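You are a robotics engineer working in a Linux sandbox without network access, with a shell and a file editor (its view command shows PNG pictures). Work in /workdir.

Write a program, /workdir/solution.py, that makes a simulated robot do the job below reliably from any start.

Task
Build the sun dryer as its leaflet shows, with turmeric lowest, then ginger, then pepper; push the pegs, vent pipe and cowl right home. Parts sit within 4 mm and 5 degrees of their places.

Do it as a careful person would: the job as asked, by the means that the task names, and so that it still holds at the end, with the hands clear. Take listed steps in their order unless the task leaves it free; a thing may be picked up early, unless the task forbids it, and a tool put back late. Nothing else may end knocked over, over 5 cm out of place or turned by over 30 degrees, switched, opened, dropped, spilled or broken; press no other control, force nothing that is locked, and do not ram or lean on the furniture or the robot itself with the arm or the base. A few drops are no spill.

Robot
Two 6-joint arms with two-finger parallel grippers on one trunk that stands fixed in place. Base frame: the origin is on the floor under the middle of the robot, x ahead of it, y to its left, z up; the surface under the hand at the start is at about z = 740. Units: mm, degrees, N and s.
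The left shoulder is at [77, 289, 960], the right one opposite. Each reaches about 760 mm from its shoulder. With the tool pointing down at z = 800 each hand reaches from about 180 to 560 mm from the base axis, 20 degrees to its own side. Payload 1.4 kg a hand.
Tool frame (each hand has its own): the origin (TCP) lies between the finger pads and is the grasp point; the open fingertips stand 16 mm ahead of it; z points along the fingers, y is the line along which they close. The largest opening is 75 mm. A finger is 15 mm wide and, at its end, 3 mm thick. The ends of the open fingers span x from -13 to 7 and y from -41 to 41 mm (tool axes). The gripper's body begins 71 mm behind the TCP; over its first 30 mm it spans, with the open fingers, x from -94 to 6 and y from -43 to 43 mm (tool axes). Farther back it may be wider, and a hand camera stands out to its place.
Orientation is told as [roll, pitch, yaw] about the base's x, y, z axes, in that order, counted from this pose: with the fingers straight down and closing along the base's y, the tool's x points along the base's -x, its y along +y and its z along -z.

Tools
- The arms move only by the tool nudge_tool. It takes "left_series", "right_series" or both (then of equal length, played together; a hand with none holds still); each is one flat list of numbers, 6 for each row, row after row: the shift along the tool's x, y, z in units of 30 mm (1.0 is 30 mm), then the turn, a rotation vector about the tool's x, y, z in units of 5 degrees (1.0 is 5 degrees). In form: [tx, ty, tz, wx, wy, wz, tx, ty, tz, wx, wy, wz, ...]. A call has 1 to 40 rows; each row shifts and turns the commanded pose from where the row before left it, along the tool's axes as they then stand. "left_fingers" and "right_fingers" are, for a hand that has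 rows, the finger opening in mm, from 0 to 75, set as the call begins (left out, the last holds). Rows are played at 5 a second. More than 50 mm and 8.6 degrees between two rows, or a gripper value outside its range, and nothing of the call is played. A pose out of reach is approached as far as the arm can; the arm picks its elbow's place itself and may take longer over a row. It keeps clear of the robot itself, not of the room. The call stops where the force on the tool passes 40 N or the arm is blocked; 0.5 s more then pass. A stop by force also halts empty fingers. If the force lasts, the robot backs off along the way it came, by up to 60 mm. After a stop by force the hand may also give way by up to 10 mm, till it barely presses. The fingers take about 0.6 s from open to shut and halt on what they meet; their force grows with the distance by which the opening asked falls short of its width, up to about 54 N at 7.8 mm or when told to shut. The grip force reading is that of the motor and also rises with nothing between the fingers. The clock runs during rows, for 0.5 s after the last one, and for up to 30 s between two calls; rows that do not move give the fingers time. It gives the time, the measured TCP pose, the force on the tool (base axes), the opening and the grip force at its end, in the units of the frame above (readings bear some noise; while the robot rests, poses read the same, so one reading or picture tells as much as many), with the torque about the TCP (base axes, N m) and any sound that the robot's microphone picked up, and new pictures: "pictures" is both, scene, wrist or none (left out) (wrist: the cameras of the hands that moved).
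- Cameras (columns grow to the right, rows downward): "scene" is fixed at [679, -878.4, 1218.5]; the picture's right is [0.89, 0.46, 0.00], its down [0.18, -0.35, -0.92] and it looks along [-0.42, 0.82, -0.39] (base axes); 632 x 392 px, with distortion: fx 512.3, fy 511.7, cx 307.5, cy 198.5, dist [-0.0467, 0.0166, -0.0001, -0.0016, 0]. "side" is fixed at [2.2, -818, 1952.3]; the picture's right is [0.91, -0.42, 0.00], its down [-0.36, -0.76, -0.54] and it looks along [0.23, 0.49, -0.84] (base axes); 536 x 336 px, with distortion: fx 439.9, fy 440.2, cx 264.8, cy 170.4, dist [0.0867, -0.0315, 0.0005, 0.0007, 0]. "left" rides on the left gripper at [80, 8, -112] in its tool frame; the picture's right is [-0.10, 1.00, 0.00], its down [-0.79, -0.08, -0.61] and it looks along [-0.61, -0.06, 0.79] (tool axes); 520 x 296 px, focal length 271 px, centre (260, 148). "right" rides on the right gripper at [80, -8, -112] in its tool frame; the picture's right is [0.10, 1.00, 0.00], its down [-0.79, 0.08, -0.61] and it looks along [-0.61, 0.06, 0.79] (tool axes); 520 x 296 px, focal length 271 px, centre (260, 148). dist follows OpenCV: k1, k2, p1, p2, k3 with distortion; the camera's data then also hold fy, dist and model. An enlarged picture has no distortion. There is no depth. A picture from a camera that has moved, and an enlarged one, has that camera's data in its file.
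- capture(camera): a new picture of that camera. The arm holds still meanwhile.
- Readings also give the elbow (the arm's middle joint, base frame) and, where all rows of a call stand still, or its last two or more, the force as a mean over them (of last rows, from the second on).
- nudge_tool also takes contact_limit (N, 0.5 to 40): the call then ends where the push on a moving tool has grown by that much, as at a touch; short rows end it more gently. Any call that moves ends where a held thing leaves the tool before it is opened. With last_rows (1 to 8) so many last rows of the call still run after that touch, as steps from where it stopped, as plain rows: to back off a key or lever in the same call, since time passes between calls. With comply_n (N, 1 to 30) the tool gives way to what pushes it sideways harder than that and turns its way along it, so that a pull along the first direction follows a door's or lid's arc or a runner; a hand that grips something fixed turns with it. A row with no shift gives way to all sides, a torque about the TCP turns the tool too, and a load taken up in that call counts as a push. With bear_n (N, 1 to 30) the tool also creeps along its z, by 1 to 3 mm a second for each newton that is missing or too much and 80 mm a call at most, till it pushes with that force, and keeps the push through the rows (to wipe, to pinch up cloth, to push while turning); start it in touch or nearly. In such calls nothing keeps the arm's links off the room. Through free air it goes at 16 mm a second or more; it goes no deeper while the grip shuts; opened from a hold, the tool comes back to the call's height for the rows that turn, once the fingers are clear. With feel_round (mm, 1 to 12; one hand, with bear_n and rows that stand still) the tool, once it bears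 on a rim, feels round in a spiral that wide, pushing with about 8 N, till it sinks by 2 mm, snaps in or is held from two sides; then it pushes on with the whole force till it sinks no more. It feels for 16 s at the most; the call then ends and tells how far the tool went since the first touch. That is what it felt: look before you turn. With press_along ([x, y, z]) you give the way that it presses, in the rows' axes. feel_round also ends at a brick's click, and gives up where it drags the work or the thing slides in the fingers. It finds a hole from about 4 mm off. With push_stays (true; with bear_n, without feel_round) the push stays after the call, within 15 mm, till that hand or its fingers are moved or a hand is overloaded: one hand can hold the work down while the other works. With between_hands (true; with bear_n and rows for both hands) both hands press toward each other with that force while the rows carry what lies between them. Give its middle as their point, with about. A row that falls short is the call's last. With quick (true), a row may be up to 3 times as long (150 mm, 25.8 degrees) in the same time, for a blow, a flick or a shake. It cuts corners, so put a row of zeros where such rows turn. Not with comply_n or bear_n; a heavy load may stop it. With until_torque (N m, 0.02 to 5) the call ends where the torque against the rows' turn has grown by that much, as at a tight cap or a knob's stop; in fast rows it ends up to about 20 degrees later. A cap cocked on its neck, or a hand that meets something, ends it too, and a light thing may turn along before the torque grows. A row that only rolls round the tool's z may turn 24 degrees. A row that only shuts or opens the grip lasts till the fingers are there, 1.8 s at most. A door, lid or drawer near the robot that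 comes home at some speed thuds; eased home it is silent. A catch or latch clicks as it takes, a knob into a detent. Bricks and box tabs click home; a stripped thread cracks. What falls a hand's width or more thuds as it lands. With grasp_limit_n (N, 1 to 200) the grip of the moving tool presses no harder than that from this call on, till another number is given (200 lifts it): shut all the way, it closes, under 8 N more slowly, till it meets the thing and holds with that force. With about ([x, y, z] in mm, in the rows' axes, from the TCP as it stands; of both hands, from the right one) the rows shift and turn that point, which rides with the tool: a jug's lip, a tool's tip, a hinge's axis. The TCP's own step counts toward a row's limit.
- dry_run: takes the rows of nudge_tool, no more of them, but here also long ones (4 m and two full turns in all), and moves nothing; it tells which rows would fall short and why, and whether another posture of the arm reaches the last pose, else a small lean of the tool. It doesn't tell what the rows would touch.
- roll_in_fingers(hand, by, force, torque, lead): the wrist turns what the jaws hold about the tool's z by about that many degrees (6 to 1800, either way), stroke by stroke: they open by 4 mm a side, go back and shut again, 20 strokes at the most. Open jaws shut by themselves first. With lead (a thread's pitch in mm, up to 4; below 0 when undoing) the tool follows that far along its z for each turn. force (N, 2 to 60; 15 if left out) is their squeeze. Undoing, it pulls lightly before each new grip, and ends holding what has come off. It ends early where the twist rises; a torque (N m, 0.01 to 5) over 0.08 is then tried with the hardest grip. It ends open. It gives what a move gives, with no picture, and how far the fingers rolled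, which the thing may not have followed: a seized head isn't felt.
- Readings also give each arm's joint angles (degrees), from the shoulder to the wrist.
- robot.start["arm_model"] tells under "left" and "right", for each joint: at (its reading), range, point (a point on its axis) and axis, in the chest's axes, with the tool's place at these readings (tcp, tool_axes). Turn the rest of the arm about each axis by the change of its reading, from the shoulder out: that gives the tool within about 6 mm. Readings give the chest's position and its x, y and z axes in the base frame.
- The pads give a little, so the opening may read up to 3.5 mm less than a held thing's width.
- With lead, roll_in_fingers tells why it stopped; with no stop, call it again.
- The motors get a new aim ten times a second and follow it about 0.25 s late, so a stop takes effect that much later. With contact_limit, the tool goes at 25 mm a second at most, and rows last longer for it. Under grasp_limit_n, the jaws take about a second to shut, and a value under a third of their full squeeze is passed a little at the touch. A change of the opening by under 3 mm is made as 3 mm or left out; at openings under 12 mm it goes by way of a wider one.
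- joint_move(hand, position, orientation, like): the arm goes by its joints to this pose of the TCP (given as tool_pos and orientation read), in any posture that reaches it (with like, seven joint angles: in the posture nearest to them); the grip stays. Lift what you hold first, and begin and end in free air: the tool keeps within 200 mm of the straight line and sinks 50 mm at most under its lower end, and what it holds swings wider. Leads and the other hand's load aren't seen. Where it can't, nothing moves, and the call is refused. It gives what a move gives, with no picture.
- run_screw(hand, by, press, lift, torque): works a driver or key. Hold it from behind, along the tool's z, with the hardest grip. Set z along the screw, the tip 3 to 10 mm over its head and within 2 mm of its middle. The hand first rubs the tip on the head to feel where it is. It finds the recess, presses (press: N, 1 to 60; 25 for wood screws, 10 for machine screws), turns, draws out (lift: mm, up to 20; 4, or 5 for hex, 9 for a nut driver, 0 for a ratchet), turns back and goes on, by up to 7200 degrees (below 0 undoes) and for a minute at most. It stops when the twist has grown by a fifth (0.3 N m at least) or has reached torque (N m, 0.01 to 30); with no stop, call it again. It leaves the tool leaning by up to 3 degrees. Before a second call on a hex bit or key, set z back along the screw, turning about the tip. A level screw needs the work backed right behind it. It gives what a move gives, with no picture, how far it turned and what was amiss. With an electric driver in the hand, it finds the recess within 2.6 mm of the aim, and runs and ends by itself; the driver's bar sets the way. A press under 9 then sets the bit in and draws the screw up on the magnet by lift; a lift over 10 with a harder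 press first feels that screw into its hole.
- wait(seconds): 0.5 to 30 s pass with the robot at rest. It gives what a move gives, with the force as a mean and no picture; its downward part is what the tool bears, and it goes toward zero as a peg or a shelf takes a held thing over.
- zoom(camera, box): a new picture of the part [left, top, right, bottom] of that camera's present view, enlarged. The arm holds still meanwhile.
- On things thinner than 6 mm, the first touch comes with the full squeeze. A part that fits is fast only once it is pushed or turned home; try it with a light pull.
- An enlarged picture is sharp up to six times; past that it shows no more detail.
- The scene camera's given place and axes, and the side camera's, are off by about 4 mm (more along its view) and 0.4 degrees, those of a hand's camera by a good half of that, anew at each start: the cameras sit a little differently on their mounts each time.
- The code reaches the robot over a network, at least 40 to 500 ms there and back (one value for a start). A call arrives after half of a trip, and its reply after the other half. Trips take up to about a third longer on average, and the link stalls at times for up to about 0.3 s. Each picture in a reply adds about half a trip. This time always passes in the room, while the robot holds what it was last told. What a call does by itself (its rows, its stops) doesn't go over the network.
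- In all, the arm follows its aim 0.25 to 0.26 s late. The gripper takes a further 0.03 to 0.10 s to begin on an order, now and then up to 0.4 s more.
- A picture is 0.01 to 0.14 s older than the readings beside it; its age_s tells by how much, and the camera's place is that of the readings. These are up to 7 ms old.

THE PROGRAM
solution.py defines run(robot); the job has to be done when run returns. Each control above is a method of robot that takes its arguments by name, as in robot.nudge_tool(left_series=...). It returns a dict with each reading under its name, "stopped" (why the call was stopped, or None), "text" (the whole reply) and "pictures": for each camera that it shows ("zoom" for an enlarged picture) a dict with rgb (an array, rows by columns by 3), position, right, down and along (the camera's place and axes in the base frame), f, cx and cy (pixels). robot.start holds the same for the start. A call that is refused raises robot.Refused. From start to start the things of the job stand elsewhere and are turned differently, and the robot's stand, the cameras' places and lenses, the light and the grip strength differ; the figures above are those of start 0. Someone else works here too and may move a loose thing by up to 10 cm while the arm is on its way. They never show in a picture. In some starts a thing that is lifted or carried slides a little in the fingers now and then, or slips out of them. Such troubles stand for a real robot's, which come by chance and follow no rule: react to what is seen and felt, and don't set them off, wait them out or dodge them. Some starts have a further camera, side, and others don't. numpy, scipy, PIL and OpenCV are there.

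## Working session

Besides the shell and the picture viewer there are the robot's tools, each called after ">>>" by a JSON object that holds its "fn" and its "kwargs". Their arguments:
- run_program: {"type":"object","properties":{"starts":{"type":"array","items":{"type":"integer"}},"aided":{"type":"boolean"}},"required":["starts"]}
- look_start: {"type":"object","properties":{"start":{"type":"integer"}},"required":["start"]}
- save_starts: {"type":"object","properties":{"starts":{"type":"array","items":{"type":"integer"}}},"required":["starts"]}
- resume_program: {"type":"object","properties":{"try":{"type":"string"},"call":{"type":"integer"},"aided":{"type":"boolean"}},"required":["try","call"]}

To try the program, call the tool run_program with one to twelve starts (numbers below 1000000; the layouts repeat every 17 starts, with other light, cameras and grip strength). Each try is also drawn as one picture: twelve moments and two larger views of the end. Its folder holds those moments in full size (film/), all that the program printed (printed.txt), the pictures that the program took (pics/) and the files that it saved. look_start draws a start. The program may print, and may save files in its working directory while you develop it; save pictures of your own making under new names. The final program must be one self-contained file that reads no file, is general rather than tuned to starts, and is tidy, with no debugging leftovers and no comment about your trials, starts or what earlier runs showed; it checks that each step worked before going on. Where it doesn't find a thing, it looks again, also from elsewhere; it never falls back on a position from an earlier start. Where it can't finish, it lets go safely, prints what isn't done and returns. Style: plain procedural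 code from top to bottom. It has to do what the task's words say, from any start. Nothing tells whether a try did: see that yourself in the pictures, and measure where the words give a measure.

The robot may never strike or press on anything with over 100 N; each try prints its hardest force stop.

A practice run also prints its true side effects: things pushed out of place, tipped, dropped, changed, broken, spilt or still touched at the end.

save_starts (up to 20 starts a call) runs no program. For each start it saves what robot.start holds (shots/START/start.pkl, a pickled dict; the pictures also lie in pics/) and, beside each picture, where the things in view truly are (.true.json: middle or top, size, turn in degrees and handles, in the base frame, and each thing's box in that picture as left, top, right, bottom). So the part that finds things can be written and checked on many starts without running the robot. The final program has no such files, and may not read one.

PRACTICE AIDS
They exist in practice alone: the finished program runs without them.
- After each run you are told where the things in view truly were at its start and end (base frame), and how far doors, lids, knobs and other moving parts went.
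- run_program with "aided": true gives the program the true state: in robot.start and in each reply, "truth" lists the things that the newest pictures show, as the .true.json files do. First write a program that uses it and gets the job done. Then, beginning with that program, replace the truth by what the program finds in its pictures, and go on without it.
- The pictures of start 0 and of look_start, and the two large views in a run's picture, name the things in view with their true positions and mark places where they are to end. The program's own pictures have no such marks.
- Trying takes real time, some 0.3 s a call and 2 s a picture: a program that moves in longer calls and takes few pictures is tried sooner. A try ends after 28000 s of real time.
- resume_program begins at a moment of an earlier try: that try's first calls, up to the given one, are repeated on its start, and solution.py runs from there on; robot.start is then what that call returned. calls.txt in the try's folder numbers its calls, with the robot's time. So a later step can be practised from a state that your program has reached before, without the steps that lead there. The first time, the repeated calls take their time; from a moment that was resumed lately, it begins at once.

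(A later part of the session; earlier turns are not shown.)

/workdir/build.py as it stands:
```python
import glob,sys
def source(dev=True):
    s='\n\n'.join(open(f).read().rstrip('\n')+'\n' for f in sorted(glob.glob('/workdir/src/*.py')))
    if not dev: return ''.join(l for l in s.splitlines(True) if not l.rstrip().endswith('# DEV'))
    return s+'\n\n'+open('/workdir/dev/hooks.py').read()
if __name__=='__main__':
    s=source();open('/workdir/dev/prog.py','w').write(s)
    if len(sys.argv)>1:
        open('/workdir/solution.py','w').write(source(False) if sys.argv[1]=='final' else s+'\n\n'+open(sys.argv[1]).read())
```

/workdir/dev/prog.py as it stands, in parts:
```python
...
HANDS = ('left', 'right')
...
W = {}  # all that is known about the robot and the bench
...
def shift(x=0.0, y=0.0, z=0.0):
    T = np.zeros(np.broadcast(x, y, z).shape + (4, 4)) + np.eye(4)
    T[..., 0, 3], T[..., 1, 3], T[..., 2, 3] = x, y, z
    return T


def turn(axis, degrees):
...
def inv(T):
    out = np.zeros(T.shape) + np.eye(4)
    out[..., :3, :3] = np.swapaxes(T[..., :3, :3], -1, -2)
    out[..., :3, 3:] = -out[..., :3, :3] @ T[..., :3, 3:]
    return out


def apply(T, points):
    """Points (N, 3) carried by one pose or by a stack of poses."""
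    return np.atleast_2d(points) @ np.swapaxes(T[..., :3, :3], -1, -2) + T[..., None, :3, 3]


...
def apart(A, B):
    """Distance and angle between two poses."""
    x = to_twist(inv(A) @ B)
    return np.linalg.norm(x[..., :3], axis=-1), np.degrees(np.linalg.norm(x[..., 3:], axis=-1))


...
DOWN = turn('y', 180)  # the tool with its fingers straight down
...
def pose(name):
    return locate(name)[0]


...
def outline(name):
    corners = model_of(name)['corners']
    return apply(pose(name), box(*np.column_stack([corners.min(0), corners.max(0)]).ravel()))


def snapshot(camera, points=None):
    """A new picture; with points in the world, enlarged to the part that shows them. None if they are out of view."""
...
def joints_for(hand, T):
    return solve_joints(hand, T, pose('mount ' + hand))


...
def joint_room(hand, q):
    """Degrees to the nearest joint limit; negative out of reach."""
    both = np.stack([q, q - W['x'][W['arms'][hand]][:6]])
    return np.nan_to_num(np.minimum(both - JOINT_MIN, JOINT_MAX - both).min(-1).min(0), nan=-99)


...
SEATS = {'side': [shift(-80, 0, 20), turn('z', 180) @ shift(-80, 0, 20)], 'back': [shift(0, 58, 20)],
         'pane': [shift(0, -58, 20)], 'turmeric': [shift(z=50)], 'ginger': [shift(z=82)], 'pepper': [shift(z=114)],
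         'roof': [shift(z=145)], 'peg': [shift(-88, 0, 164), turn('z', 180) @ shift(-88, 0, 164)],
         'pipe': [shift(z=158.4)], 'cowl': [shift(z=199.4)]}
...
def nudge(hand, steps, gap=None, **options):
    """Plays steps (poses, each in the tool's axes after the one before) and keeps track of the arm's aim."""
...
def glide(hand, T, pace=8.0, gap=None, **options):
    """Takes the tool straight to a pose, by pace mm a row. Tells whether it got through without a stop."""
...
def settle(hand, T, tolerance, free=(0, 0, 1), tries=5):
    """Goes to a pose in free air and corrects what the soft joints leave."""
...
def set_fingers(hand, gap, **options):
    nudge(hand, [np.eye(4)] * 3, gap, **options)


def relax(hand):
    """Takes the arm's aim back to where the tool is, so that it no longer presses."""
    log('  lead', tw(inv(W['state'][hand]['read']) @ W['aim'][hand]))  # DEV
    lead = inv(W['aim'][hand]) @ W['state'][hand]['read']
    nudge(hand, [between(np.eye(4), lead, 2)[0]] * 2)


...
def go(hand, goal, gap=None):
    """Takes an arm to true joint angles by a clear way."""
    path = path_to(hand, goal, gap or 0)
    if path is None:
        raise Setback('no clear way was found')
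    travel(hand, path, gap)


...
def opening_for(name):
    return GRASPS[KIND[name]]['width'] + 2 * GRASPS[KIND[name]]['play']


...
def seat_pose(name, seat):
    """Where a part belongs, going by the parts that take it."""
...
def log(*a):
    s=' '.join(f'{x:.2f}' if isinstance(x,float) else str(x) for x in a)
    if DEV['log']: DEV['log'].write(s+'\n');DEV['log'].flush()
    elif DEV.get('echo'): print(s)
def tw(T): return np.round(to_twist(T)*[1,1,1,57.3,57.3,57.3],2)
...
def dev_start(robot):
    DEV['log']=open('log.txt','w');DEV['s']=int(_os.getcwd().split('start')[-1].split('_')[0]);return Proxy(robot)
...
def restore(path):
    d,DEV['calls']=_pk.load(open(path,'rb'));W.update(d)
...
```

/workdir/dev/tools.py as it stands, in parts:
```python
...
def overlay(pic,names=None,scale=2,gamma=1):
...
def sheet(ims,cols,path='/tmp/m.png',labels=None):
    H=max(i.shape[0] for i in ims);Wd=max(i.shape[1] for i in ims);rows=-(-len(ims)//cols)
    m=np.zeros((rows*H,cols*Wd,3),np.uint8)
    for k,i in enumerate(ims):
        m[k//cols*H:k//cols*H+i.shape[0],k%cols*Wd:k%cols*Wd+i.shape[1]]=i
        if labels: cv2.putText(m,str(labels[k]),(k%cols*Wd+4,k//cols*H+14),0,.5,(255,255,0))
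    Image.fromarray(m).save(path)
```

```bash
cd /workdir && cat dev/run2.py; cat dev/t_plan.py; cat dev/t_peg.py; cat shots/0/pics/000_scene.true.json | head -c 1500
```

```text
def run(robot):
    W['robot']=robot=dev_start(robot);start_filter(robot.start);W['seated']={};W['aim']={h:W['state'][h]['read'] for h in HANDS}
    h='right';out=[];rng=np.random.default_rng(DEV['s'])
    def rec(tag):
        qa=solve_joints(h,W['aim'][h],nominal_mount(h));q=W['state'][h]['q']
        out.append((tag,qa,q,W['aim'][h],W['state'][h]['read']));log('T',tag,'dq',q-qa,'dp',(W['state'][h]['read']-W['aim'][h])[:3,3],'F',W['state'][h]['force'])
    def to(T,n=1,rest=0,**o):
        P=np.concatenate([W['aim'][h][None],between(W['aim'][h],T,n)]+[T[None]]*rest);nudge(h,inv(P[:-1])@P[1:],**o)
    for q in ([30,30,75,55,100,30],[10,20,90,60,85,-60]):
        T=link_frames(h,np.array(q,float),nominal_mount(h))[5]
        to(T,25);rec('arrive')
        for k in range(3): to(T);rec('zero1')
        for k in range(3): to(T,5);rec('zero5')
        for k in range(2): control('wait',seconds=2);rec('wait')
        for size in (0.5,1,2,4,10):
            for k in range(5):
                d=rng.normal(size=3);T=shift(*(d/np.linalg.norm(d)*size))@T
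                to(T,1+int(size/4));rec(f'step{size}')
        for k in range(6):
            d=rng.normal(size=3);T=shift(*(d/np.linalg.norm(d)*3))@T
            to(T,1,5);rec('step3rest')
        for k in range(6):
            d=rng.normal(size=3);T=shift(*(d/np.linalg.norm(d)*3))@T
            to(T,6);rec('step3slow')
    _pk.dump(out,open('track.pkl','wb'))
from tools import *
ORDER=['side 1','side 2','back','turmeric','ginger','pepper','pane','roof','peg 1','peg 2','pipe','cowl']
def setup(s,dx=0):
    W.clear();start_filter(start_of(s));set_truth(s);W['seated']={}
    for h in HANDS: W['x'][W['nodes']['mount '+h]['at']][0]=dx
for s in map(int,sys.argv[1:]):
  for fr in (0,180):
    setup(s);t=time.time();out=[]
    for n in ORDER:
        seats=free_seats(n,turn('z',fr));P=[]
        for h in HANDS: P+=transfers(h,n,bench_site(pose(n)),[seat_site(n,x) for x in seats],obstacles(h,[n],False))[:1]
        P.sort(key=lambda p:p['cost'])
        seat=P[0]['target']['seat'] if P else seats[0]
        out.append(f"{n[:3]}:"+(f"{P[0]['hand'][0].upper()}{P[0]['cost']:.0f}" if P else '---'))
        W['seated'][n]=seat;put(n,'base',seat,spread(.3,.1))
    print(s,fr,' '.join(out),f'{time.time()-t:.1f}s',flush=True)
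from tools import *
ORDER=['side 1','side 2','back','turmeric','ginger','pepper','pane','roof']
for s in range(17):
    W.clear();start_filter(start_of(s));set_truth(s);W['seated']={}
    for n in ORDER:
        seat=free_seats(n,np.eye(4))[0];W['seated'][n]=seat;put(n,'base',seat,spread(.3,.1))
    G=GRASPS['peg']['poses'];out=[]
    for seat in SEATS['peg']:
        site=seat_site('peg 1',seat);o=f"hole({site['pose'][0,3]:.0f},{site['pose'][1,3]:.0f},{heading(site['pose']):.0f})"
        for h in HANDS:
            room=reach_at(h,'peg 1',site,G)[1][0];c=rate_grasps(h,'peg 1',site,G,obstacles(h,['peg 1'],False))[0]
            t=np.repeat(np.arange(-60,61,10),2);t=np.tile(t,3)
            f=lambda m:f"{t[m].min()}..{t[m].max()}" if m.any() else '-'
            o+=f" {h[0]}:reach {f(room>1.5)} ok {f(np.isfinite(c))}"
        out.append(o)
    print(s,' | '.join(out))
{"time_s": 0.0, "things": [{"name": "slate dryer base", "centre": [401.0, -89.0, 760.0], "size": [240.0, 170.0, 40.0], "yaw": -98.0, "tilt": 0, "foot_top_z": [740.0, 780.0], "box": [291, 210, 433, 285]}, {"name": "dryer side", "centre": [540.0, -285.0, 832.0], "size": [26.0, 140.0, 160.0], "yaw": -101.0, "tilt": 0, "foot_top_z": [752.0, 912.0], "box": [367, 229, 468, 354]}, {"name": "dryer side", "centre": [530.0, -334.0, 832.0], "size": [26.0, 140.0, 160.0], "yaw": 79.0, "tilt": 0, "foot_top_z": [752.0, 912.0], "box": [344, 246, 448, 379]}, {"name": "black back panel", "centre": [518.0, -398.0, 814.0], "size": [156.0, 6.0, 124.0], "yaw": -11.0, "tilt": 0, "foot_top_z": [752.0, 876.0], "box": [314, 275, 431, 404]}, {"name": "turmeric tray", "centre": [212.0, 137.0, 749.0], "size": [141.0, 98.0, 18.0], "yaw": -102.0, "tilt": 0, "foot_top_z": [740.0, 758.0], "box": [291, 177, 358, 212]}, {"name": "ginger tray",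 "centre": [360.0, 134.0, 749.0], "size": [141.0, 98.0, 18.0], "yaw": -81.0, "tilt": 0, "foot_top_z": [740.0, 758.0], "box": [356, 188, 409, 223]}, {"name": "pepper tray", "centre": [348.0, 360.0, 749.0], "size": [141.0, 98.0, 18.0], "yaw": -43.0, "tilt": 0, "foot_top_z": [740.0, 758.0], "box": [379, 160, 438, 188]}, {"name": "framed front pane", "centre": [509.0, -447.0, 814.0], "size": [156.0, 6.0, 124.0], "yaw": -11.0, "tilt": 0, "foot_top_z": [752.0, 876.0], "box": [290, 293, 410, 404]}, {"name": "glazed dryer roof", "centre": [281.0, -374.0, 754.0], "size": [230.0, 1
```

```bash
cd /workdir && sed -n '187,260p' runs/014_start2/log.txt | grep -v "snap" | cut -c1-260
```

```text
  [51] 99s zoom camera=right box=[161, 0, 403, 138]
      fit right f582 side 2 m0.90 n116 w1.0 d0.1mm 0.1deg
    truth side 2 in base [293.72  67.59  91.57] est [294.35  66.87  91.77] yaw 83.00 est 83.00 tilt 0 [752.0, 912.0] [26.0, 140.0, 160.0]
  [52] 103s nudge_tool right n9 110.2mm pos[461.0, -281.1, 1075.8] F[-2.7, 0.4, -1.8] gap29.8 g0.0 
  [53] 106s nudge_tool right n10 157.9mm pos[497.1, -272.4, 923.1] F[0.0, 0.1, 1.9] gap29.8 g0.0 
  [54] 106s capture camera=right
      fit right f271 side 2 m0.96 n133 w0.9 d0.5mm 0.1deg
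  miss 1.34
  [55] 107s nudge_tool right n1 2.0mm pos[499.1, -272.3, 924.7] F[-1.6, -0.3, -0.1] gap29.8 g0.1 
  miss 1.29
  [56] 108s nudge_tool right n1 2.2mm pos[497.6, -273.3, 924.4] F[2.6, 0.1, 0.0] gap29.8 g0.0 
  miss 0.90
  [57] 109s nudge_tool right n4 19.7mm pos[496.6, -275.0, 904.7] F[1.6, 0.2, 0.9] gap29.8 g0.1 contact_limit=12
  miss 2.66
  [58] 110s nudge_tool right n1 4.6mm pos[497.8, -274.2, 905.7] F[-0.1, 0.5, -1.8] gap29.8 g0.0 
  miss 1.13
  before grip [-0.82 -0.01 -0.74  0.08 -0.15  0.13]
  [59] 111s nudge_tool right n3 0.0mm pos[497.5, -273.3, 906.1] F[2.67, 0.2, -0.48] gap15.8 g59.2 right_fingers=0.0
  [60] 114s nudge_tool right n8 48.1mm pos[495.4, -274.3, 952.1] F[0.1, -0.1, -3.6] gap15.0 g59.2 
  [61] 116s nudge_tool right n9 138.4mm pos[467.4, -144.4, 992.9] F[2.3, 0.7, 0.0] gap15.0 g58.9 
  [62] 119s nudge_tool right n8 114.2mm pos[440.8, -50.3, 947.7] F[1.2, 1.2, 0.9] gap0.0 g45.2  STOPPED stopped in row 8 (right hand): the held thing left the tool; the commanded pose is now the measured one || stopped in row 8 (right hand): the held thing lef
SETBACK the arm was stopped on its way
```

View /workdir/runs/014_start2/film.png

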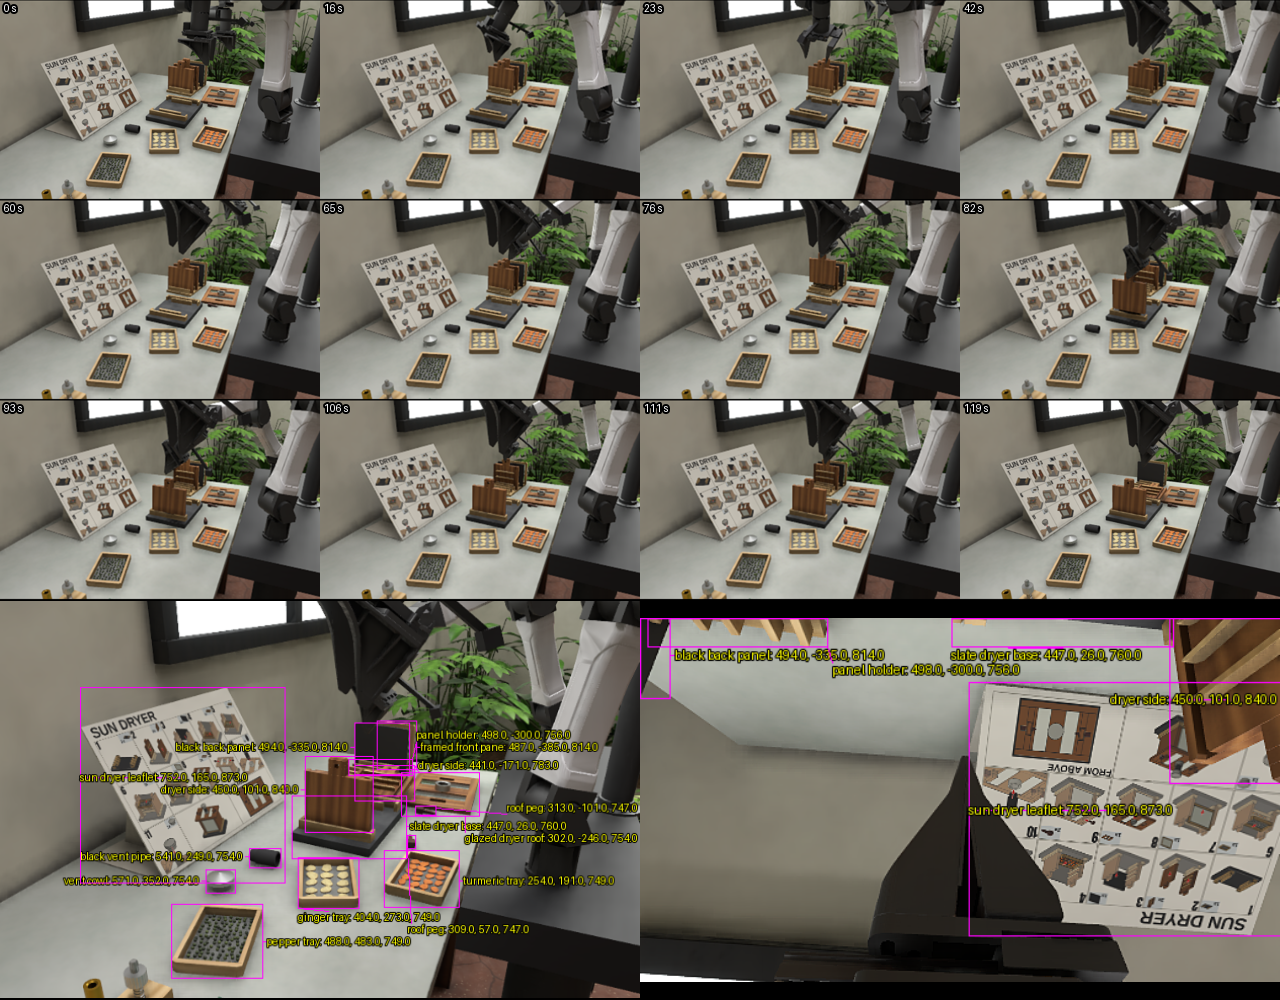

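```bash
cd /workdir && cat > dev/run3.py <<'E'
def run(robot):
    robot=dev_start(robot)
    for cam in ('scene','right'):
        r=robot.capture(camera=cam)
        for t in r['truth']:
            if 'side' in t['name']: print(cam,t)
    print(r['right_tool_pos'],r['right_orientation'],r['right_finger_gap'])
    robot.zoom(camera='scene',box=[290,40,440,133])
E
python3 build.py dev/run3.py; sed -n 58,64p runs/014_start2/calls.txt | cut -c1-150
```

```text
58 109.9 s nudge_tool
59 111.4 s nudge_tool
60 113.6 s nudge_tool
61 116.1 s nudge_tool
62 118.8 s nudge_tool
```

>>> {"fn": "resume_program", "kwargs": {"try": "014_start2", "call": 60, "aided": true}}

```text
start 2: the program crashed; ended at 114 s after 2 calls; force stops 0; side effects: sd side is still touched; picture: runs/015_start2/film.png
truly, at the start (base frame, mm): slate dryer base middle [447.0, 26.0, 760.0], turned -93.0 degrees; dryer side middle [508.0, -221.0, 832.0], turned -97.0 degrees; dryer side middle [502.0, -270.0, 832.0], turned 83.0 degrees; black back panel middle [494.0, -335.0, 814.0], turned -7.0 degrees; turmeric tray middle [254.0, 191.0, 749.0], turned -92.0 degrees; ginger tray middle [404.0, 273.0, 749.0], turned -66.0 degrees; pepper tray middle [488.0, 483.0, 749.0], turned 107.0 degrees; framed front pane middle [487.0, -385.0, 814.0], turned -7.0 degrees; glazed dryer roof middle [302.0, -246.0, 754.0], turned -87.0 degrees; roof peg middle [309.0, 57.0, 747.0], turned -73.0 degrees; roof peg middle [313.0, -101.0, 747.0], turned 173.0 degrees; black vent pipe middle [541.0, 249.0, 754.0], turned 5.0 degrees; vent cowl middle [571.0, 352.0, 754.0], turned -89.0 degrees; panel holder middle [498.0, -300.0, 756.0], turned -97.0 degrees
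truly, at the end (base frame, mm): slate dryer base middle [447.0, 26.0, 760.0], turned -93.0 degrees; dryer side middle [450.0, 101.0, 840.0], turned -93.0 degrees; dryer side middle [495.0, -270.0, 853.0], turned 83.0 degrees; black back panel middle [494.0, -335.0, 814.0], turned -7.0 degrees; turmeric tray middle [254.0, 191.0, 749.0], turned -92.0 degrees; ginger tray middle [404.0, 273.0, 749.0], turned -66.0 degrees; pepper tray middle [488.0, 483.0, 749.0], turned 107.0 degrees; framed front pane middle [487.0, -385.0, 814.0], turned -7.0 degrees; glazed dryer roof middle [302.0, -246.0, 754.0], turned -87.0 degrees; roof peg middle [309.0, 57.0, 747.0], turned -73.0 degrees; roof peg middle [313.0, -101.0, 747.0], turned 173.0 degrees; black vent pipe middle [541.0, 249.0, 754.0], turned 5.0 degrees; vent cowl middle [571.0, 352.0, 754.0], turned -89.0 degrees; panel holder middle [498.0, -300.0, 756.0], turned -97.0 degrees; red handwheel middle [310.0, 625.0, 748.0], turned -90.0 degrees; press spindle middle [495.0, 645.0, 785.0], turned -90.0 degrees
scene {'name': 'dryer side', 'centre': [450.0, 101.0, 840.0], 'size': [26.0, 140.0, 160.0], 'yaw': -93.0, 'tilt': 0, 'foot_top_z': [760.0, 920.0]}
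scene {'name': 'dryer side', 'centre': [495.0, -270.0, 853.0], 'size': [26.0, 140.0, 160.0], 'yaw': 83.0, 'tilt': 1, 'foot_top_z': [772.0, 934.0]}
right {'name': 'dryer side', 'centre': [450.0, 101.0, 840.0], 'size': [26.0, 140.0, 160.0], 'yaw': -93.0, 'tilt': 0, 'foot_top_z': [760.0, 920.0]}
right {'name': 'dryer side', 'centre': [495.0, -270.0, 853.0], 'size': [26.0, 140.0, 160.0], 'yaw': 83.0, 'tilt': 1, 'foot_top_z': [772.0, 934.0]}
Traceback (most recent call last):
  File "solution.py", line 1379, in run
    print(r['right_tool_pos'],r['right_orientation'],r['right_finger_gap'])
          ~^^^^^^^^^^^^^^^^^^
KeyError: 'right_tool_pos'
```

```bash
cd /workdir && sed -n '/checkpoint hover pipe/,/checkpoint cowl/p' runs/014_start5/log.txt | grep -v "snap\|fit " | cut -c1-200; cat > dev/run3.py <<'E'
def tr(name):
    r=W['robot'].capture(camera='scene')
    for t in r['truth']:
        if name in t['name'] or 'roof' in t['name'] or 'base' in t['name']: log('   TRUTH',t['name'],t['centre'],t['foot_top_z'],t['tilt'])
def run(robot):
    W['robot']=robot=dev_start(robot);restore('/workdir/runs/014_start5/ck_0216_hoverpipe.pkl')
    hand=[h for h in HANDS if W['held'][h]][0];name='pipe'
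    T=pose(hand)
    glide(hand,shift(z=-14)@T,4,contact_limit=25);tr(name)
    glide(hand,shift(z=-26)@T,4,contact_limit=25);tr(name)
    for n in (10,20,30):
        d=pose(hand)[:3,:3].T@np.array([0,0,-1.])
        nudge(hand,[np.eye(4)]*15,bear_n=n,press_along=d.tolist());log('at',tw(inv(seat_pose(name,SEATS['pipe'][0]))@pose(name)));tr(name)
    set_fingers(hand,opening_for(name));tr(name)
E
python3 build.py dev/run3.py
```

```text
== checkpoint hover pipe call 216 cpu 13 wall 436
  [217] 308s nudge_tool left n2 10.3mm pos[455.6, -62.4, 959.8] F[0.6, -0.2, 1.3] gap28.1 g53.7 contact_limit=25
  at (0, 0, 16) [ 1.13  0.18 18.38 -0.12  0.22 -0.17]
  [218] 309s nudge_tool left n2 8.4mm pos[454.5, -66.1, 954.3] F[-0.3, 0.0, 0.9] gap28.1 g53.8 contact_limit=25
  at (0, 0, 12) [-0.48 -0.63 12.88  0.27  0.16  0.21]
  [219] 310s nudge_tool left n2 5.0mm pos[452.6, -65.3, 948.5] F[-2.2, 1.8, 0.4] gap28.1 g53.7 contact_limit=25
  at (0, 0, 8) [-0.15  1.29  7.07  0.02  0.04 -0.07]
  [220] 311s nudge_tool left n1 3.0mm pos[454.2, -65.1, 946.9] F[-0.2, 0.1, 0.1] gap28.1 g53.8 contact_limit=25
  at (0, 0, 4) [-0.36  0.37  5.44  0.21  0.05 -0.11]
  [221] 312s nudge_tool left n2 6.5mm pos[454.2, -64.9, 942.2] F[4.3, -0.3, 2.6] gap28.1 g53.7 contact_limit=25
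  at (0, 0, 0) [-0.84  0.74  0.8   0.25  0.35 -0.05]
  [222] 313s nudge_tool left n1 4.2mm pos[454.1, -65.0, 941.7] F[0.0, 1.1, 3.3] gap28.1 g54.2 contact_limit=25
  at (0, 0, -3) [-1.14  0.58  0.33 -0.13  0.52 -0.19]
  [223] 314s nudge_tool left n1 3.5mm pos[453.7, -65.7, 941.0] F[4.3, 2.4, 5.9] gap28.1 g54.3 contact_limit=25
  at (0, 0, -3) [-2.16  0.9  -0.31  0.08  1.03 -0.3 ]
  [224] 314s nudge_tool left n1 1.8mm pos[455.2, -64.9, 941.6] F[-2.8, 1.6, 3.2] gap28.1 g53.4 contact_limit=25
  at (0, 0, -2) [-0.74 -0.21  0.17  0.07  0.24 -0.15]
  lead [-12.52  -2.14   6.96   0.86  -3.23  -0.62]
  [225] 315s nudge_tool left n2 14.5mm pos[454.5, -64.5, 944.9] F[5.1, -0.5, 0.2] gap28.1 g54.1 
  [226] 317s nudge_tool left n3 0.0mm pos[454.2, -64.5, 944.4] F[-0.08, -0.06, 0.17] gap43.2 g0.1 left_fingers=43.2
  [227] 318s nudge_tool left n3 18.0mm pos[456.4, -64.3, 961.2] F[1.4, -0.7, -1.5] gap43.2 g0.1 
  [228] 320s nudge_tool left n4 25.5mm pos[451.9, -64.7, 985.1] F[-0.3, 1.1, -2.2] gap43.2 g0.0 
  [229] 320s zoom camera=left box=[197, 111, 325, 183]
  [230] 320s zoom camera=scene box=[223, 101, 329, 166]
  result pipe [ 0.87 -0.19  4.42 -0.04  0.17 -0.46]
    truth pipe in base [  0.38   0.59 186.94] est [ -0.41  -0.88 189.82] yaw 76.00 est 72.40 tilt 0 [900.0, 954.0] [29.0, 29.0, 54.0]
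== checkpoint cowl call 230 cpu 13 wall 462
```

>>> {"fn": "resume_program", "kwargs": {"try": "014_start5", "call": 216, "aided": true}}

```text
start 5: the program ran to its end; ended at 322 s after 12 calls; force stops 0; side effects: sd flue is still touched; sd roof is still touched; picture: runs/016_start5/film.png
truly, at the start (base frame, mm): slate dryer base middle [448.0, -73.0, 760.0], turned 178.0 degrees; dryer side middle [448.0, -252.0, 832.0], turned -88.0 degrees; dryer side middle [449.0, -302.0, 832.0], turned 92.0 degrees; black back panel middle [452.0, -367.0, 814.0], turned 2.0 degrees; turmeric tray middle [239.0, 173.0, 749.0], turned 54.0 degrees; ginger tray middle [409.0, 202.0, 749.0], turned -90.0 degrees; pepper tray middle [289.0, 365.0, 749.0], turned 175.0 degrees; framed front pane middle [453.0, -417.0, 814.0], turned 2.0 degrees; glazed dryer roof middle [273.0, -296.0, 754.0], turned -89.0 degrees; roof peg middle [257.0, 4.0, 747.0], turned 84.0 degrees; roof peg middle [274.0, -94.0, 747.0], turned -90.0 degrees; black vent pipe middle [539.0, 102.0, 754.0], turned -69.0 degrees; vent cowl middle [524.0, 238.0, 754.0], turned -167.0 degrees; panel holder middle [450.0, -332.0, 756.0], turned -88.0 degrees; sun dryer leaflet middle [705.0, 95.0, 873.0], turned -94.0 degrees
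truly, at the end (base frame, mm): slate dryer base middle [451.0, -75.0, 760.0], turned 177.0 degrees; dryer side middle [379.0, -71.0, 840.0], turned -3.0 degrees; dryer side middle [529.0, -81.0, 840.0], turned 176.0 degrees; black back panel middle [450.0, -133.0, 823.0], turned -4.0 degrees; turmeric tray middle [239.0, 173.0, 749.0], turned 54.0 degrees; ginger tray middle [409.0, 202.0, 749.0], turned -90.0 degrees; pepper tray middle [289.0, 365.0, 749.0], turned 175.0 degrees; framed front pane middle [456.0, -17.0, 823.0], turned -4.0 degrees; glazed dryer roof middle [456.0, -76.0, 900.0], turned -4.0 degrees; roof peg middle [372.0, -70.0, 905.0], turned -4.0 degrees; roof peg middle [274.0, -94.0, 747.0], turned -90.0 degrees; black vent pipe middle [455.0, -75.0, 929.0], turned 74.0 degrees; vent cowl middle [524.0, 238.0, 754.0], turned -167.0 degrees; sun dryer leaflet middle [705.0, 95.0, 873.0], turned -94.0 degrees; panel holder middle [450.0, -332.0, 756.0], turned -88.0 degrees
```

```bash
cd /workdir && cat runs/016_start5/log.txt | cut -c1-420 | grep -v capture
```

```text
  [217] 308s nudge_tool left n4 16.6mm pos[455.9, -62.9, 952.0] F[1.2, -0.4, 2.1] gap28.1 g54.1 contact_limit=25
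   TRUTH slate dryer base [448.0, -73.0, 760.0] [740.0, 780.0] 0
   TRUTH glazed dryer roof [449.0, -72.0, 899.0] [885.0, 913.0] 0
   TRUTH roof peg [366.0, -69.0, 904.0] [897.0, 911.0] 0
   TRUTH roof peg [274.0, -94.0, 747.0] [740.0, 754.0] 0
   TRUTH black vent pipe [450.0, -71.0, 937.0] [909.0, 964.0] 2
  [219] 310s nudge_tool left n4 14.1mm pos[453.2, -65.1, 941.9] F[-1.8, 2.3, 2.5] gap28.1 g54.4 contact_limit=25
   TRUTH slate dryer base [448.0, -73.0, 760.0] [740.0, 780.0] 0
   TRUTH glazed dryer roof [449.0, -72.0, 899.0] [885.0, 913.0] 0
   TRUTH roof peg [365.0, -69.0, 904.0] [897.0, 911.0] 0
   TRUTH roof peg [274.0, -94.0, 747.0] [740.0, 754.0] 0
   TRUTH black vent pipe [449.0, -72.0, 927.0] [900.0, 955.0] 3
  [221] 314s nudge_tool left n15 0.0mm pos[452.7, -65.0, 938.7] F[1.48, 4.19, 8.93] gap28.1 g54.2 bear_n=10 press_along=[-0.7959058722709307, 0.011004971060226772, 0.6053203557593384]
at [   3.45    3.27   -1.77    2.81    2.67 -105.25]
   TRUTH slate dryer base [448.0, -73.0, 760.0] [740.0, 780.0] 0
   TRUTH glazed dryer roof [448.0, -73.0, 899.0] [885.0, 913.0] 0
   TRUTH roof peg [365.0, -70.0, 904.0] [897.0, 911.0] 0
   TRUTH roof peg [274.0, -94.0, 747.0] [740.0, 754.0] 0
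   TRUTH black vent pipe [449.0, -71.0, 927.0] [899.0, 956.0] 5
  [223] 317s nudge_tool left n15 0.0mm pos[452.5, -65.6, 935.0] F[-0.25, 8.83, 18.22] gap28.1 g54.2 bear_n=20 press_along=[-0.8222399941183033, 0.014927778460665033, 0.5689451234544172]
at [   4.57    7.04   -4.42    6.78    6.53 -105.69]
   TRUTH slate dryer base [448.0, -73.0, 760.0] [740.0, 780.0] 0
   TRUTH glazed dryer roof [449.0, -73.0, 899.0] [885.0, 913.0] 0
   TRUTH roof peg [365.0, -70.0, 904.0] [897.0, 911.0] 0
   TRUTH roof peg [274.0, -94.0, 747.0] [740.0, 754.0] 0
   TRUTH black vent pipe [449.0, -71.0, 927.0] [899.0, 956.0] 5
  [225] 321s nudge_tool left n15 0.0mm pos[452.6, -64.5, 926.5] F[-4.62, 10.54, 30.06] gap28.1 g53.8 bear_n=30 press_along=[-0.8662523195853574, 0.025563865362953166, 0.4989523099462437]
at [   4.51    6.64  -12.61    7.45    7.7  -105.68]
   TRUTH slate dryer base [448.0, -73.0, 760.0] [740.0, 780.0] 0
   TRUTH glazed dryer roof [450.0, -74.0, 899.0] [885.0, 914.0] 0
   TRUTH roof peg [367.0, -70.0, 905.0] [898.0, 912.0] 0
   TRUTH roof peg [274.0, -94.0, 747.0] [740.0, 754.0] 0
   TRUTH black vent pipe [450.0, -71.0, 928.0] [899.0, 957.0] 7
  [227] 322s nudge_tool left n3 0.0mm pos[451.8, -64.4, 924.7] F[-7.35, 11.65, 29.34] gap42.2 g0.1 left_fingers=43.2
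   TRUTH slate dryer base [451.0, -75.0, 760.0] [740.0, 780.0] 0
   TRUTH glazed dryer roof [456.0, -76.0, 900.0] [885.0, 915.0] 1
   TRUTH roof peg [372.0, -70.0, 905.0] [897.0, 913.0] 2
   TRUTH roof peg [274.0, -94.0, 747.0] [740.0, 754.0] 0
   TRUTH black vent pipe [455.0, -75.0, 929.0] [901.0, 957.0] 4
```

View /workdir/runs/016_start5/film.png

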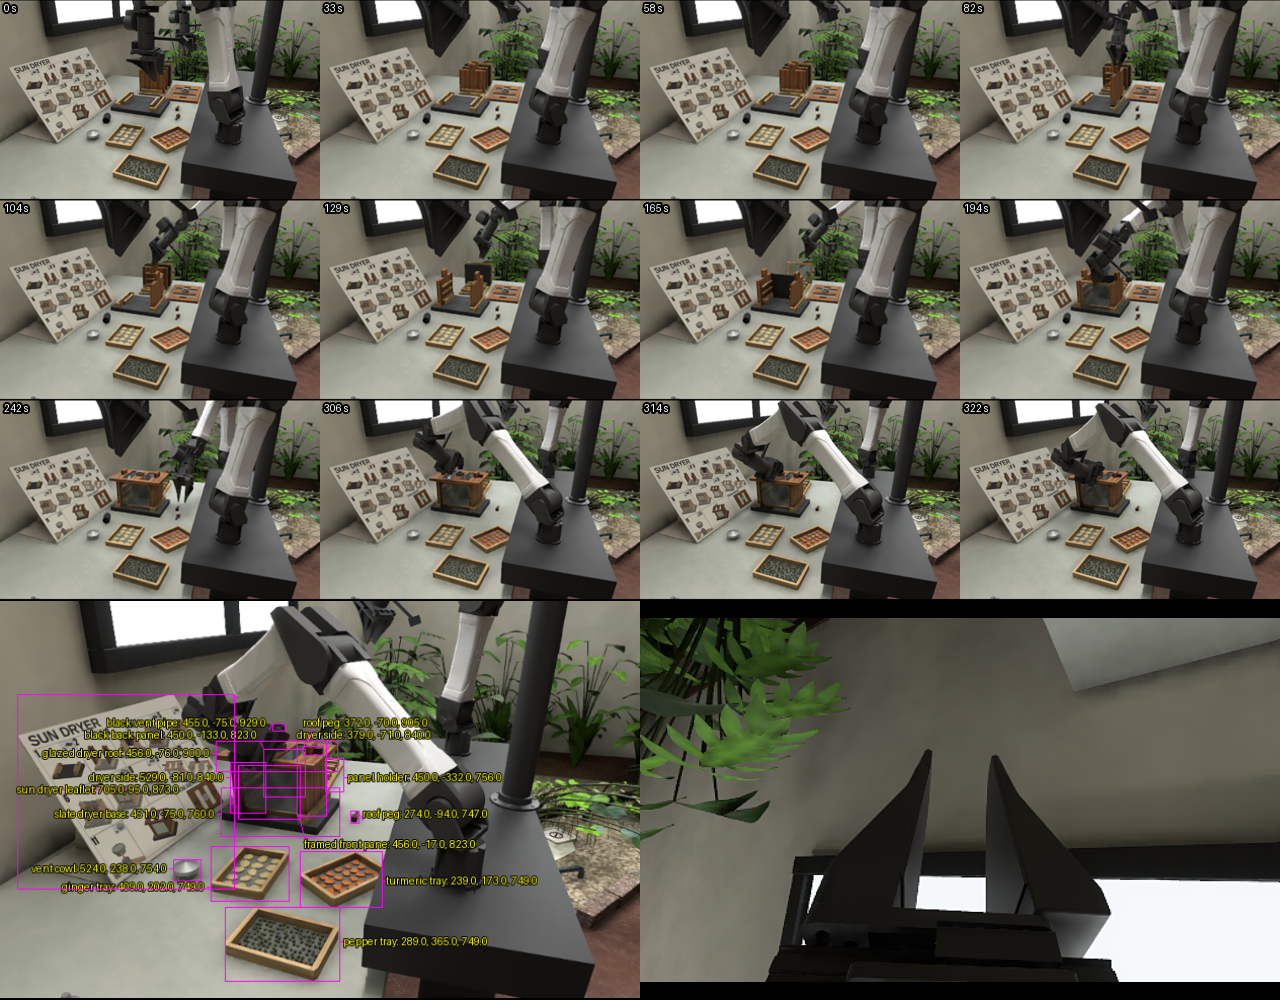

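```bash
cd /workdir && ls runs/014_start5/snap | sort -n | tail -22 | tr '\n' ' '; ls runs/014_start15/snap | sort -n | tail -16 | tr '\n' ' '; cat > dev/t_snap.py <<'E'
from tools import *
run=sys.argv[1];ims=[];lab=[]
for k in sys.argv[2:]:
    raw=k.endswith('r');k=k.rstrip('r')
    d,pic,names=pickle.load(open(f'/workdir/runs/{run}/snap/{k}.pkl','rb'));W.clear();W.update(d)
    s=620/pic['rgb'].shape[1]
    ims.append(cv2.resize((255*(pic['rgb']/255.)**.7).astype(np.uint8),None,fx=s,fy=s,interpolation=cv2.INTER_CUBIC) if raw else overlay(pic,None,s,.7));lab.append(k)
sheet(ims,2,labels=lab)
E
cd dev && python3 t_snap.py 014_start5 229r 230r 259r 260r 259 260
```

```text
183.pkl 184.pkl 198.pkl 199.pkl 202.pkl 203.pkl 205.pkl 212.pkl 213.pkl 215.pkl 216.pkl 229.pkl 230.pkl 233.pkl 234.pkl 236.pkl 242.pkl 243.pkl 245.pkl 246.pkl 259.pkl 260.pkl 158.pkl 161.pkl 162.pkl 164.pkl 176.pkl 177.pkl 183.pkl 184.pkl 198.pkl 199.pkl 202.pkl 203.pkl 205.pkl 210.pkl 211.pkl 213.pkl 
```

View /tmp/m.png

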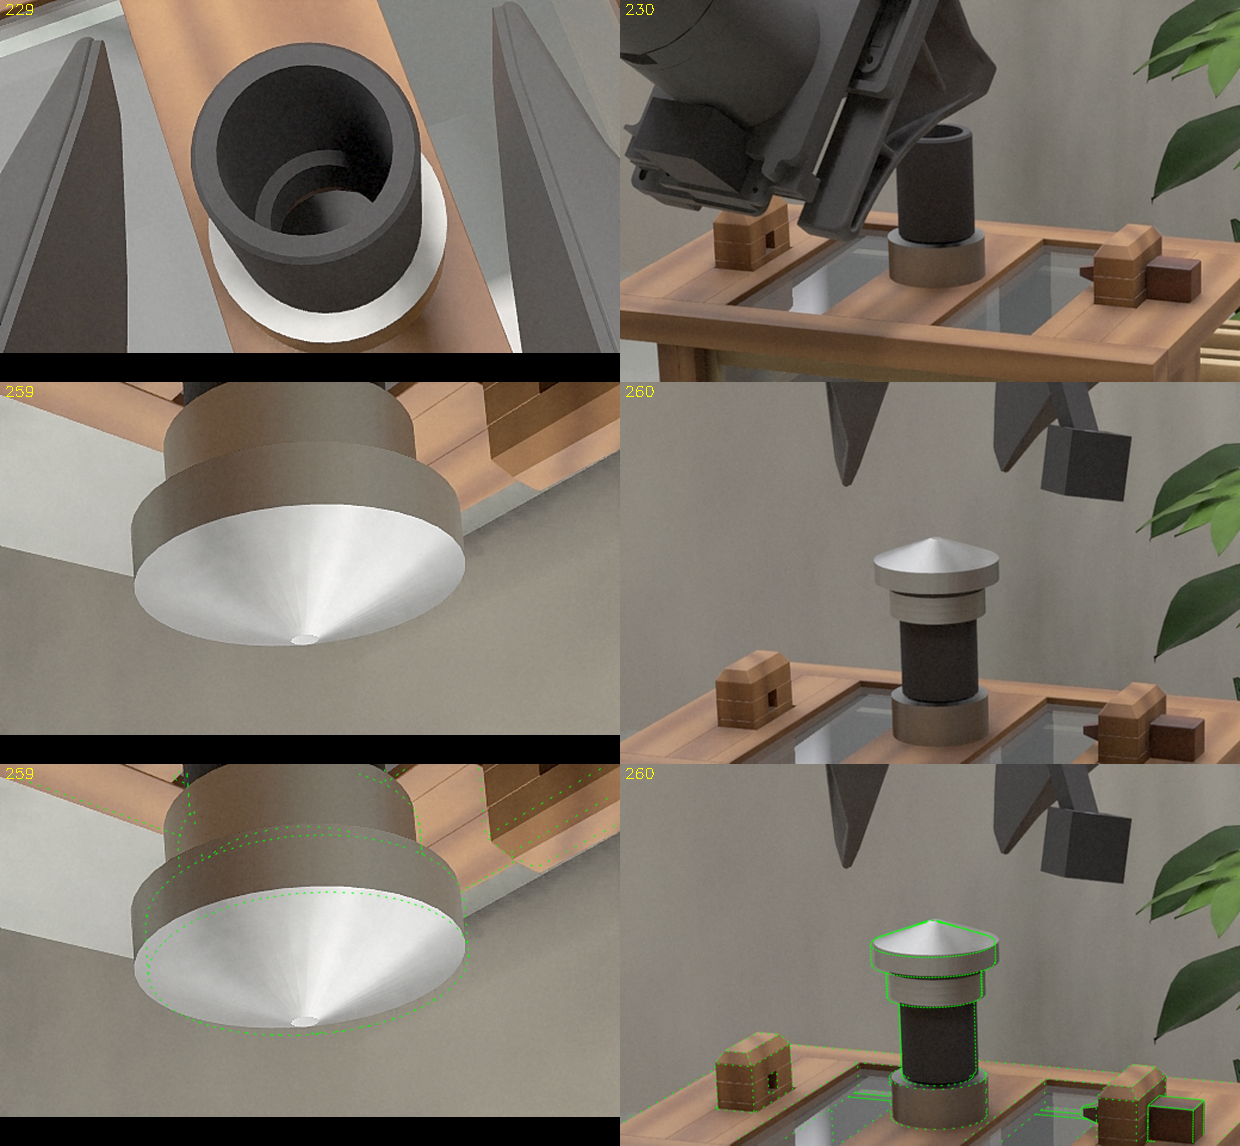

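```bash
cd /workdir && ls pics | head -30; for d in runs/00[2-8]*; do echo $d $(ls $d/pics | wc -l); done; ls runs/003_start0/pics | grep png | tr '\n' ' '
```

```text
runs/002_start1 8
runs/003_start0 30
runs/004_start1 32
runs/005_start0 88
runs/006_start15 8
runs/006_start6 8
runs/006_start8 8
runs/007_start15 26
runs/007_start6 26
runs/008_start0 16
000_left.png 000_right.png 000_scene.png 000_side.png 001_zoom.png 002_zoom.png 003_zoom.png 004_zoom.png 005_zoom.png 006_zoom.png 008_left.png 009_zoom.png 011_left.png 013_zoom.png 014_zoom.png 
```

```bash
cd /workdir/dev && cat > /tmp/s.py <<'E'
import sys;sys.path.insert(0,'/workdir/dev')
from tools import *
fs=sorted(glob.glob('/workdir/runs/004_start1/pics/*zoom.png'))+sorted(glob.glob('/workdir/runs/003_start0/pics/*zoom.png'))
ims=[cv2.resize(np.array(Image.open(f).convert('RGB')),(300,180)) for f in fs]
sheet(ims,4,labels=[f.split('/')[3][:3]+' '+f[-12:-9] for f in fs])
E
python3 /tmp/s.py
```

```text
(no output)
```

View /tmp/m.png

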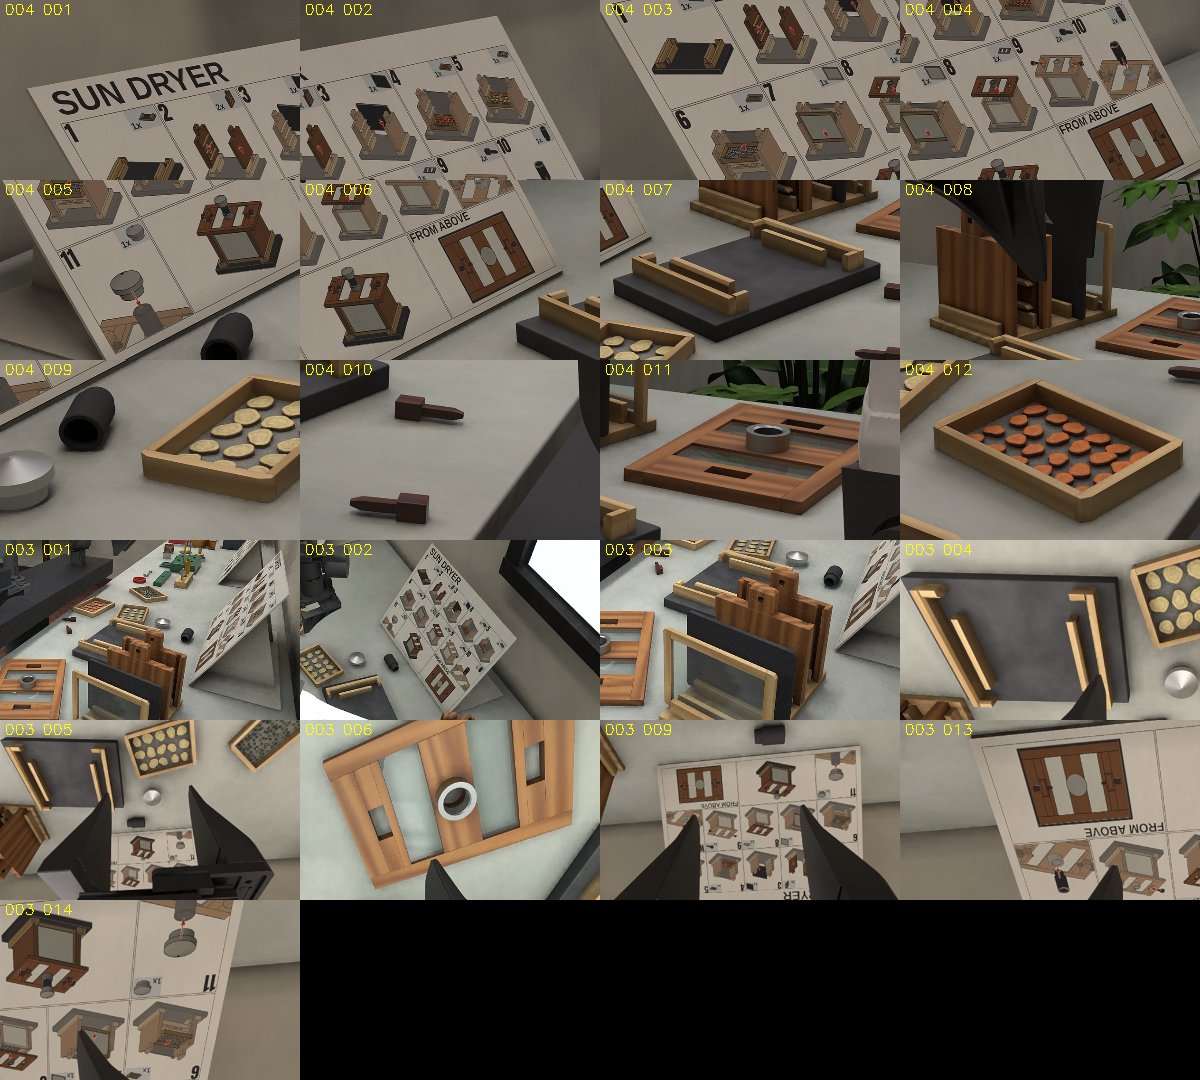

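```bash
cd /workdir && cat > dev/run3.py <<'E'
def tr(*names):
    r=W['robot'].capture(camera='scene')
    log('   TRUTH',*[(t['name'][-5:],t['centre'],t['foot_top_z'],t['tilt']) for t in r['truth'] if any(n in t['name'] for n in names)])
def run(robot):
    W['robot']=robot=dev_start(robot);restore('/workdir/runs/014_start5/ck_0260_end.pkl')
    hand=min(HANDS,key=lambda h:apart(pose(h),pose('cowl'))[0]);name='cowl'
    top=apply(pose('cowl'),(0,0,29))[0];log(hand,top,tw(pose(hand)));tr('cowl','pipe')
    C=np.array([shift(*top)@turn('z',a)@turn('y',t)@turn('z',r)@DOWN@shift(z=-16) for t in (0,5,10,15,20,25,30) for a in range(0,360,15) for r in (0,90,180,270)])
    ok=np.min([joint_room(hand,joints_for(hand,shift(z=z)@C)) for z in (-10,25)],0)>2
    T=C[ok.argmax()];log('tilt',np.degrees(np.arccos(-T[2,2])),ok.sum())
    go(hand,joints_for(hand,shift(z=22)@T),0);settle(hand,shift(z=8)@T,1)
    snapshot('scene',outline('cowl'))
    for n in (8,15,22,30):
        d=pose(hand)[:3,:3].T@np.array([0,0,-1.])
        nudge(hand,[np.eye(4)]*15,bear_n=n,press_along=d.round(3).tolist());log('at',tw(inv(T)@pose(hand)));tr('cowl','pipe')
    snapshot('scene',outline('cowl'))
    relax(hand);glide(hand,shift(z=20)@T);tr('cowl','pipe');snapshot('scene',outline('cowl'))
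E
python3 build.py dev/run3.py
```

```text
(no output)
```

>>> {"fn": "resume_program", "kwargs": {"try": "014_start5", "call": 260, "aided": true}}

```text
start 5: the program crashed; ended at 381 s after 16 calls; force stops 0; side effects: sd cowl is still touched; picture: runs/017_start5/film.png
truly, at the start (base frame, mm): slate dryer base middle [448.0, -73.0, 760.0], turned 178.0 degrees; dryer side middle [448.0, -252.0, 832.0], turned -88.0 degrees; dryer side middle [449.0, -302.0, 832.0], turned 92.0 degrees; black back panel middle [452.0, -367.0, 814.0], turned 2.0 degrees; turmeric tray middle [239.0, 173.0, 749.0], turned 54.0 degrees; ginger tray middle [409.0, 202.0, 749.0], turned -90.0 degrees; pepper tray middle [289.0, 365.0, 749.0], turned 175.0 degrees; framed front pane middle [453.0, -417.0, 814.0], turned 2.0 degrees; glazed dryer roof middle [273.0, -296.0, 754.0], turned -89.0 degrees; roof peg middle [257.0, 4.0, 747.0], turned 84.0 degrees; roof peg middle [274.0, -94.0, 747.0], turned -90.0 degrees; black vent pipe middle [539.0, 102.0, 754.0], turned -69.0 degrees; vent cowl middle [524.0, 238.0, 754.0], turned -167.0 degrees; panel holder middle [450.0, -332.0, 756.0], turned -88.0 degrees; sun dryer leaflet middle [705.0, 95.0, 873.0], turned -94.0 degrees
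truly, at the end (base frame, mm): slate dryer base middle [448.0, -73.0, 760.0], turned 178.0 degrees; dryer side middle [372.0, -69.0, 840.0], turned -2.0 degrees; dryer side middle [522.0, -75.0, 840.0], turned 178.0 degrees; black back panel middle [445.0, -129.0, 822.0], turned -2.0 degrees; turmeric tray middle [239.0, 173.0, 749.0], turned 54.0 degrees; ginger tray middle [409.0, 202.0, 749.0], turned -90.0 degrees; pepper tray middle [289.0, 365.0, 749.0], turned 175.0 degrees; framed front pane middle [449.0, -14.0, 822.0], turned -2.0 degrees; glazed dryer roof middle [445.0, -71.0, 899.0], turned -2.0 degrees; roof peg middle [360.0, -68.0, 904.0], turned -5.0 degrees; roof peg middle [274.0, -94.0, 747.0], turned -90.0 degrees; black vent pipe middle [445.0, -71.0, 926.0], turned 97.0 degrees; vent cowl middle [461.0, -94.0, 939.0], turned -147.0 degrees; panel holder middle [450.0, -332.0, 756.0], turned -88.0 degrees; sun dryer leaflet middle [705.0, 95.0, 873.0], turned -94.0 degrees
Traceback (most recent call last):
  File "solution.py", line 1389, in run
    relax(hand);glide(hand,shift(z=20)@T);tr('cowl','pipe');snapshot('scene',outline('cowl'))
    ~~~~~^^^^^^
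  File "solution.py", line 1156, in relax
    nudge(hand, [between(np.eye(4), lead, 2)[0]] * 2)
    ~~~~~^^^^^^^^^^^^^^^^^^^^^^^^^^^^^^^^^^^^^^^^^^^^
  File "solution.py", line 1077, in nudge
    reply = control('nudge_tool', **{hand + '_series': rows.ravel().tolist()}, **options)
  File "solution.py", line 1067, in control
    reply = getattr(W['robot'], name)(**arguments)
  File "solution.py", line 1320, in g
    r=f(**a);DEV['calls']+=1;DEV['t']=r.get('time_s',DEV['t']);DEV['reply']=r
Refused: row 1 steps farther than a row can; nothing moved
```

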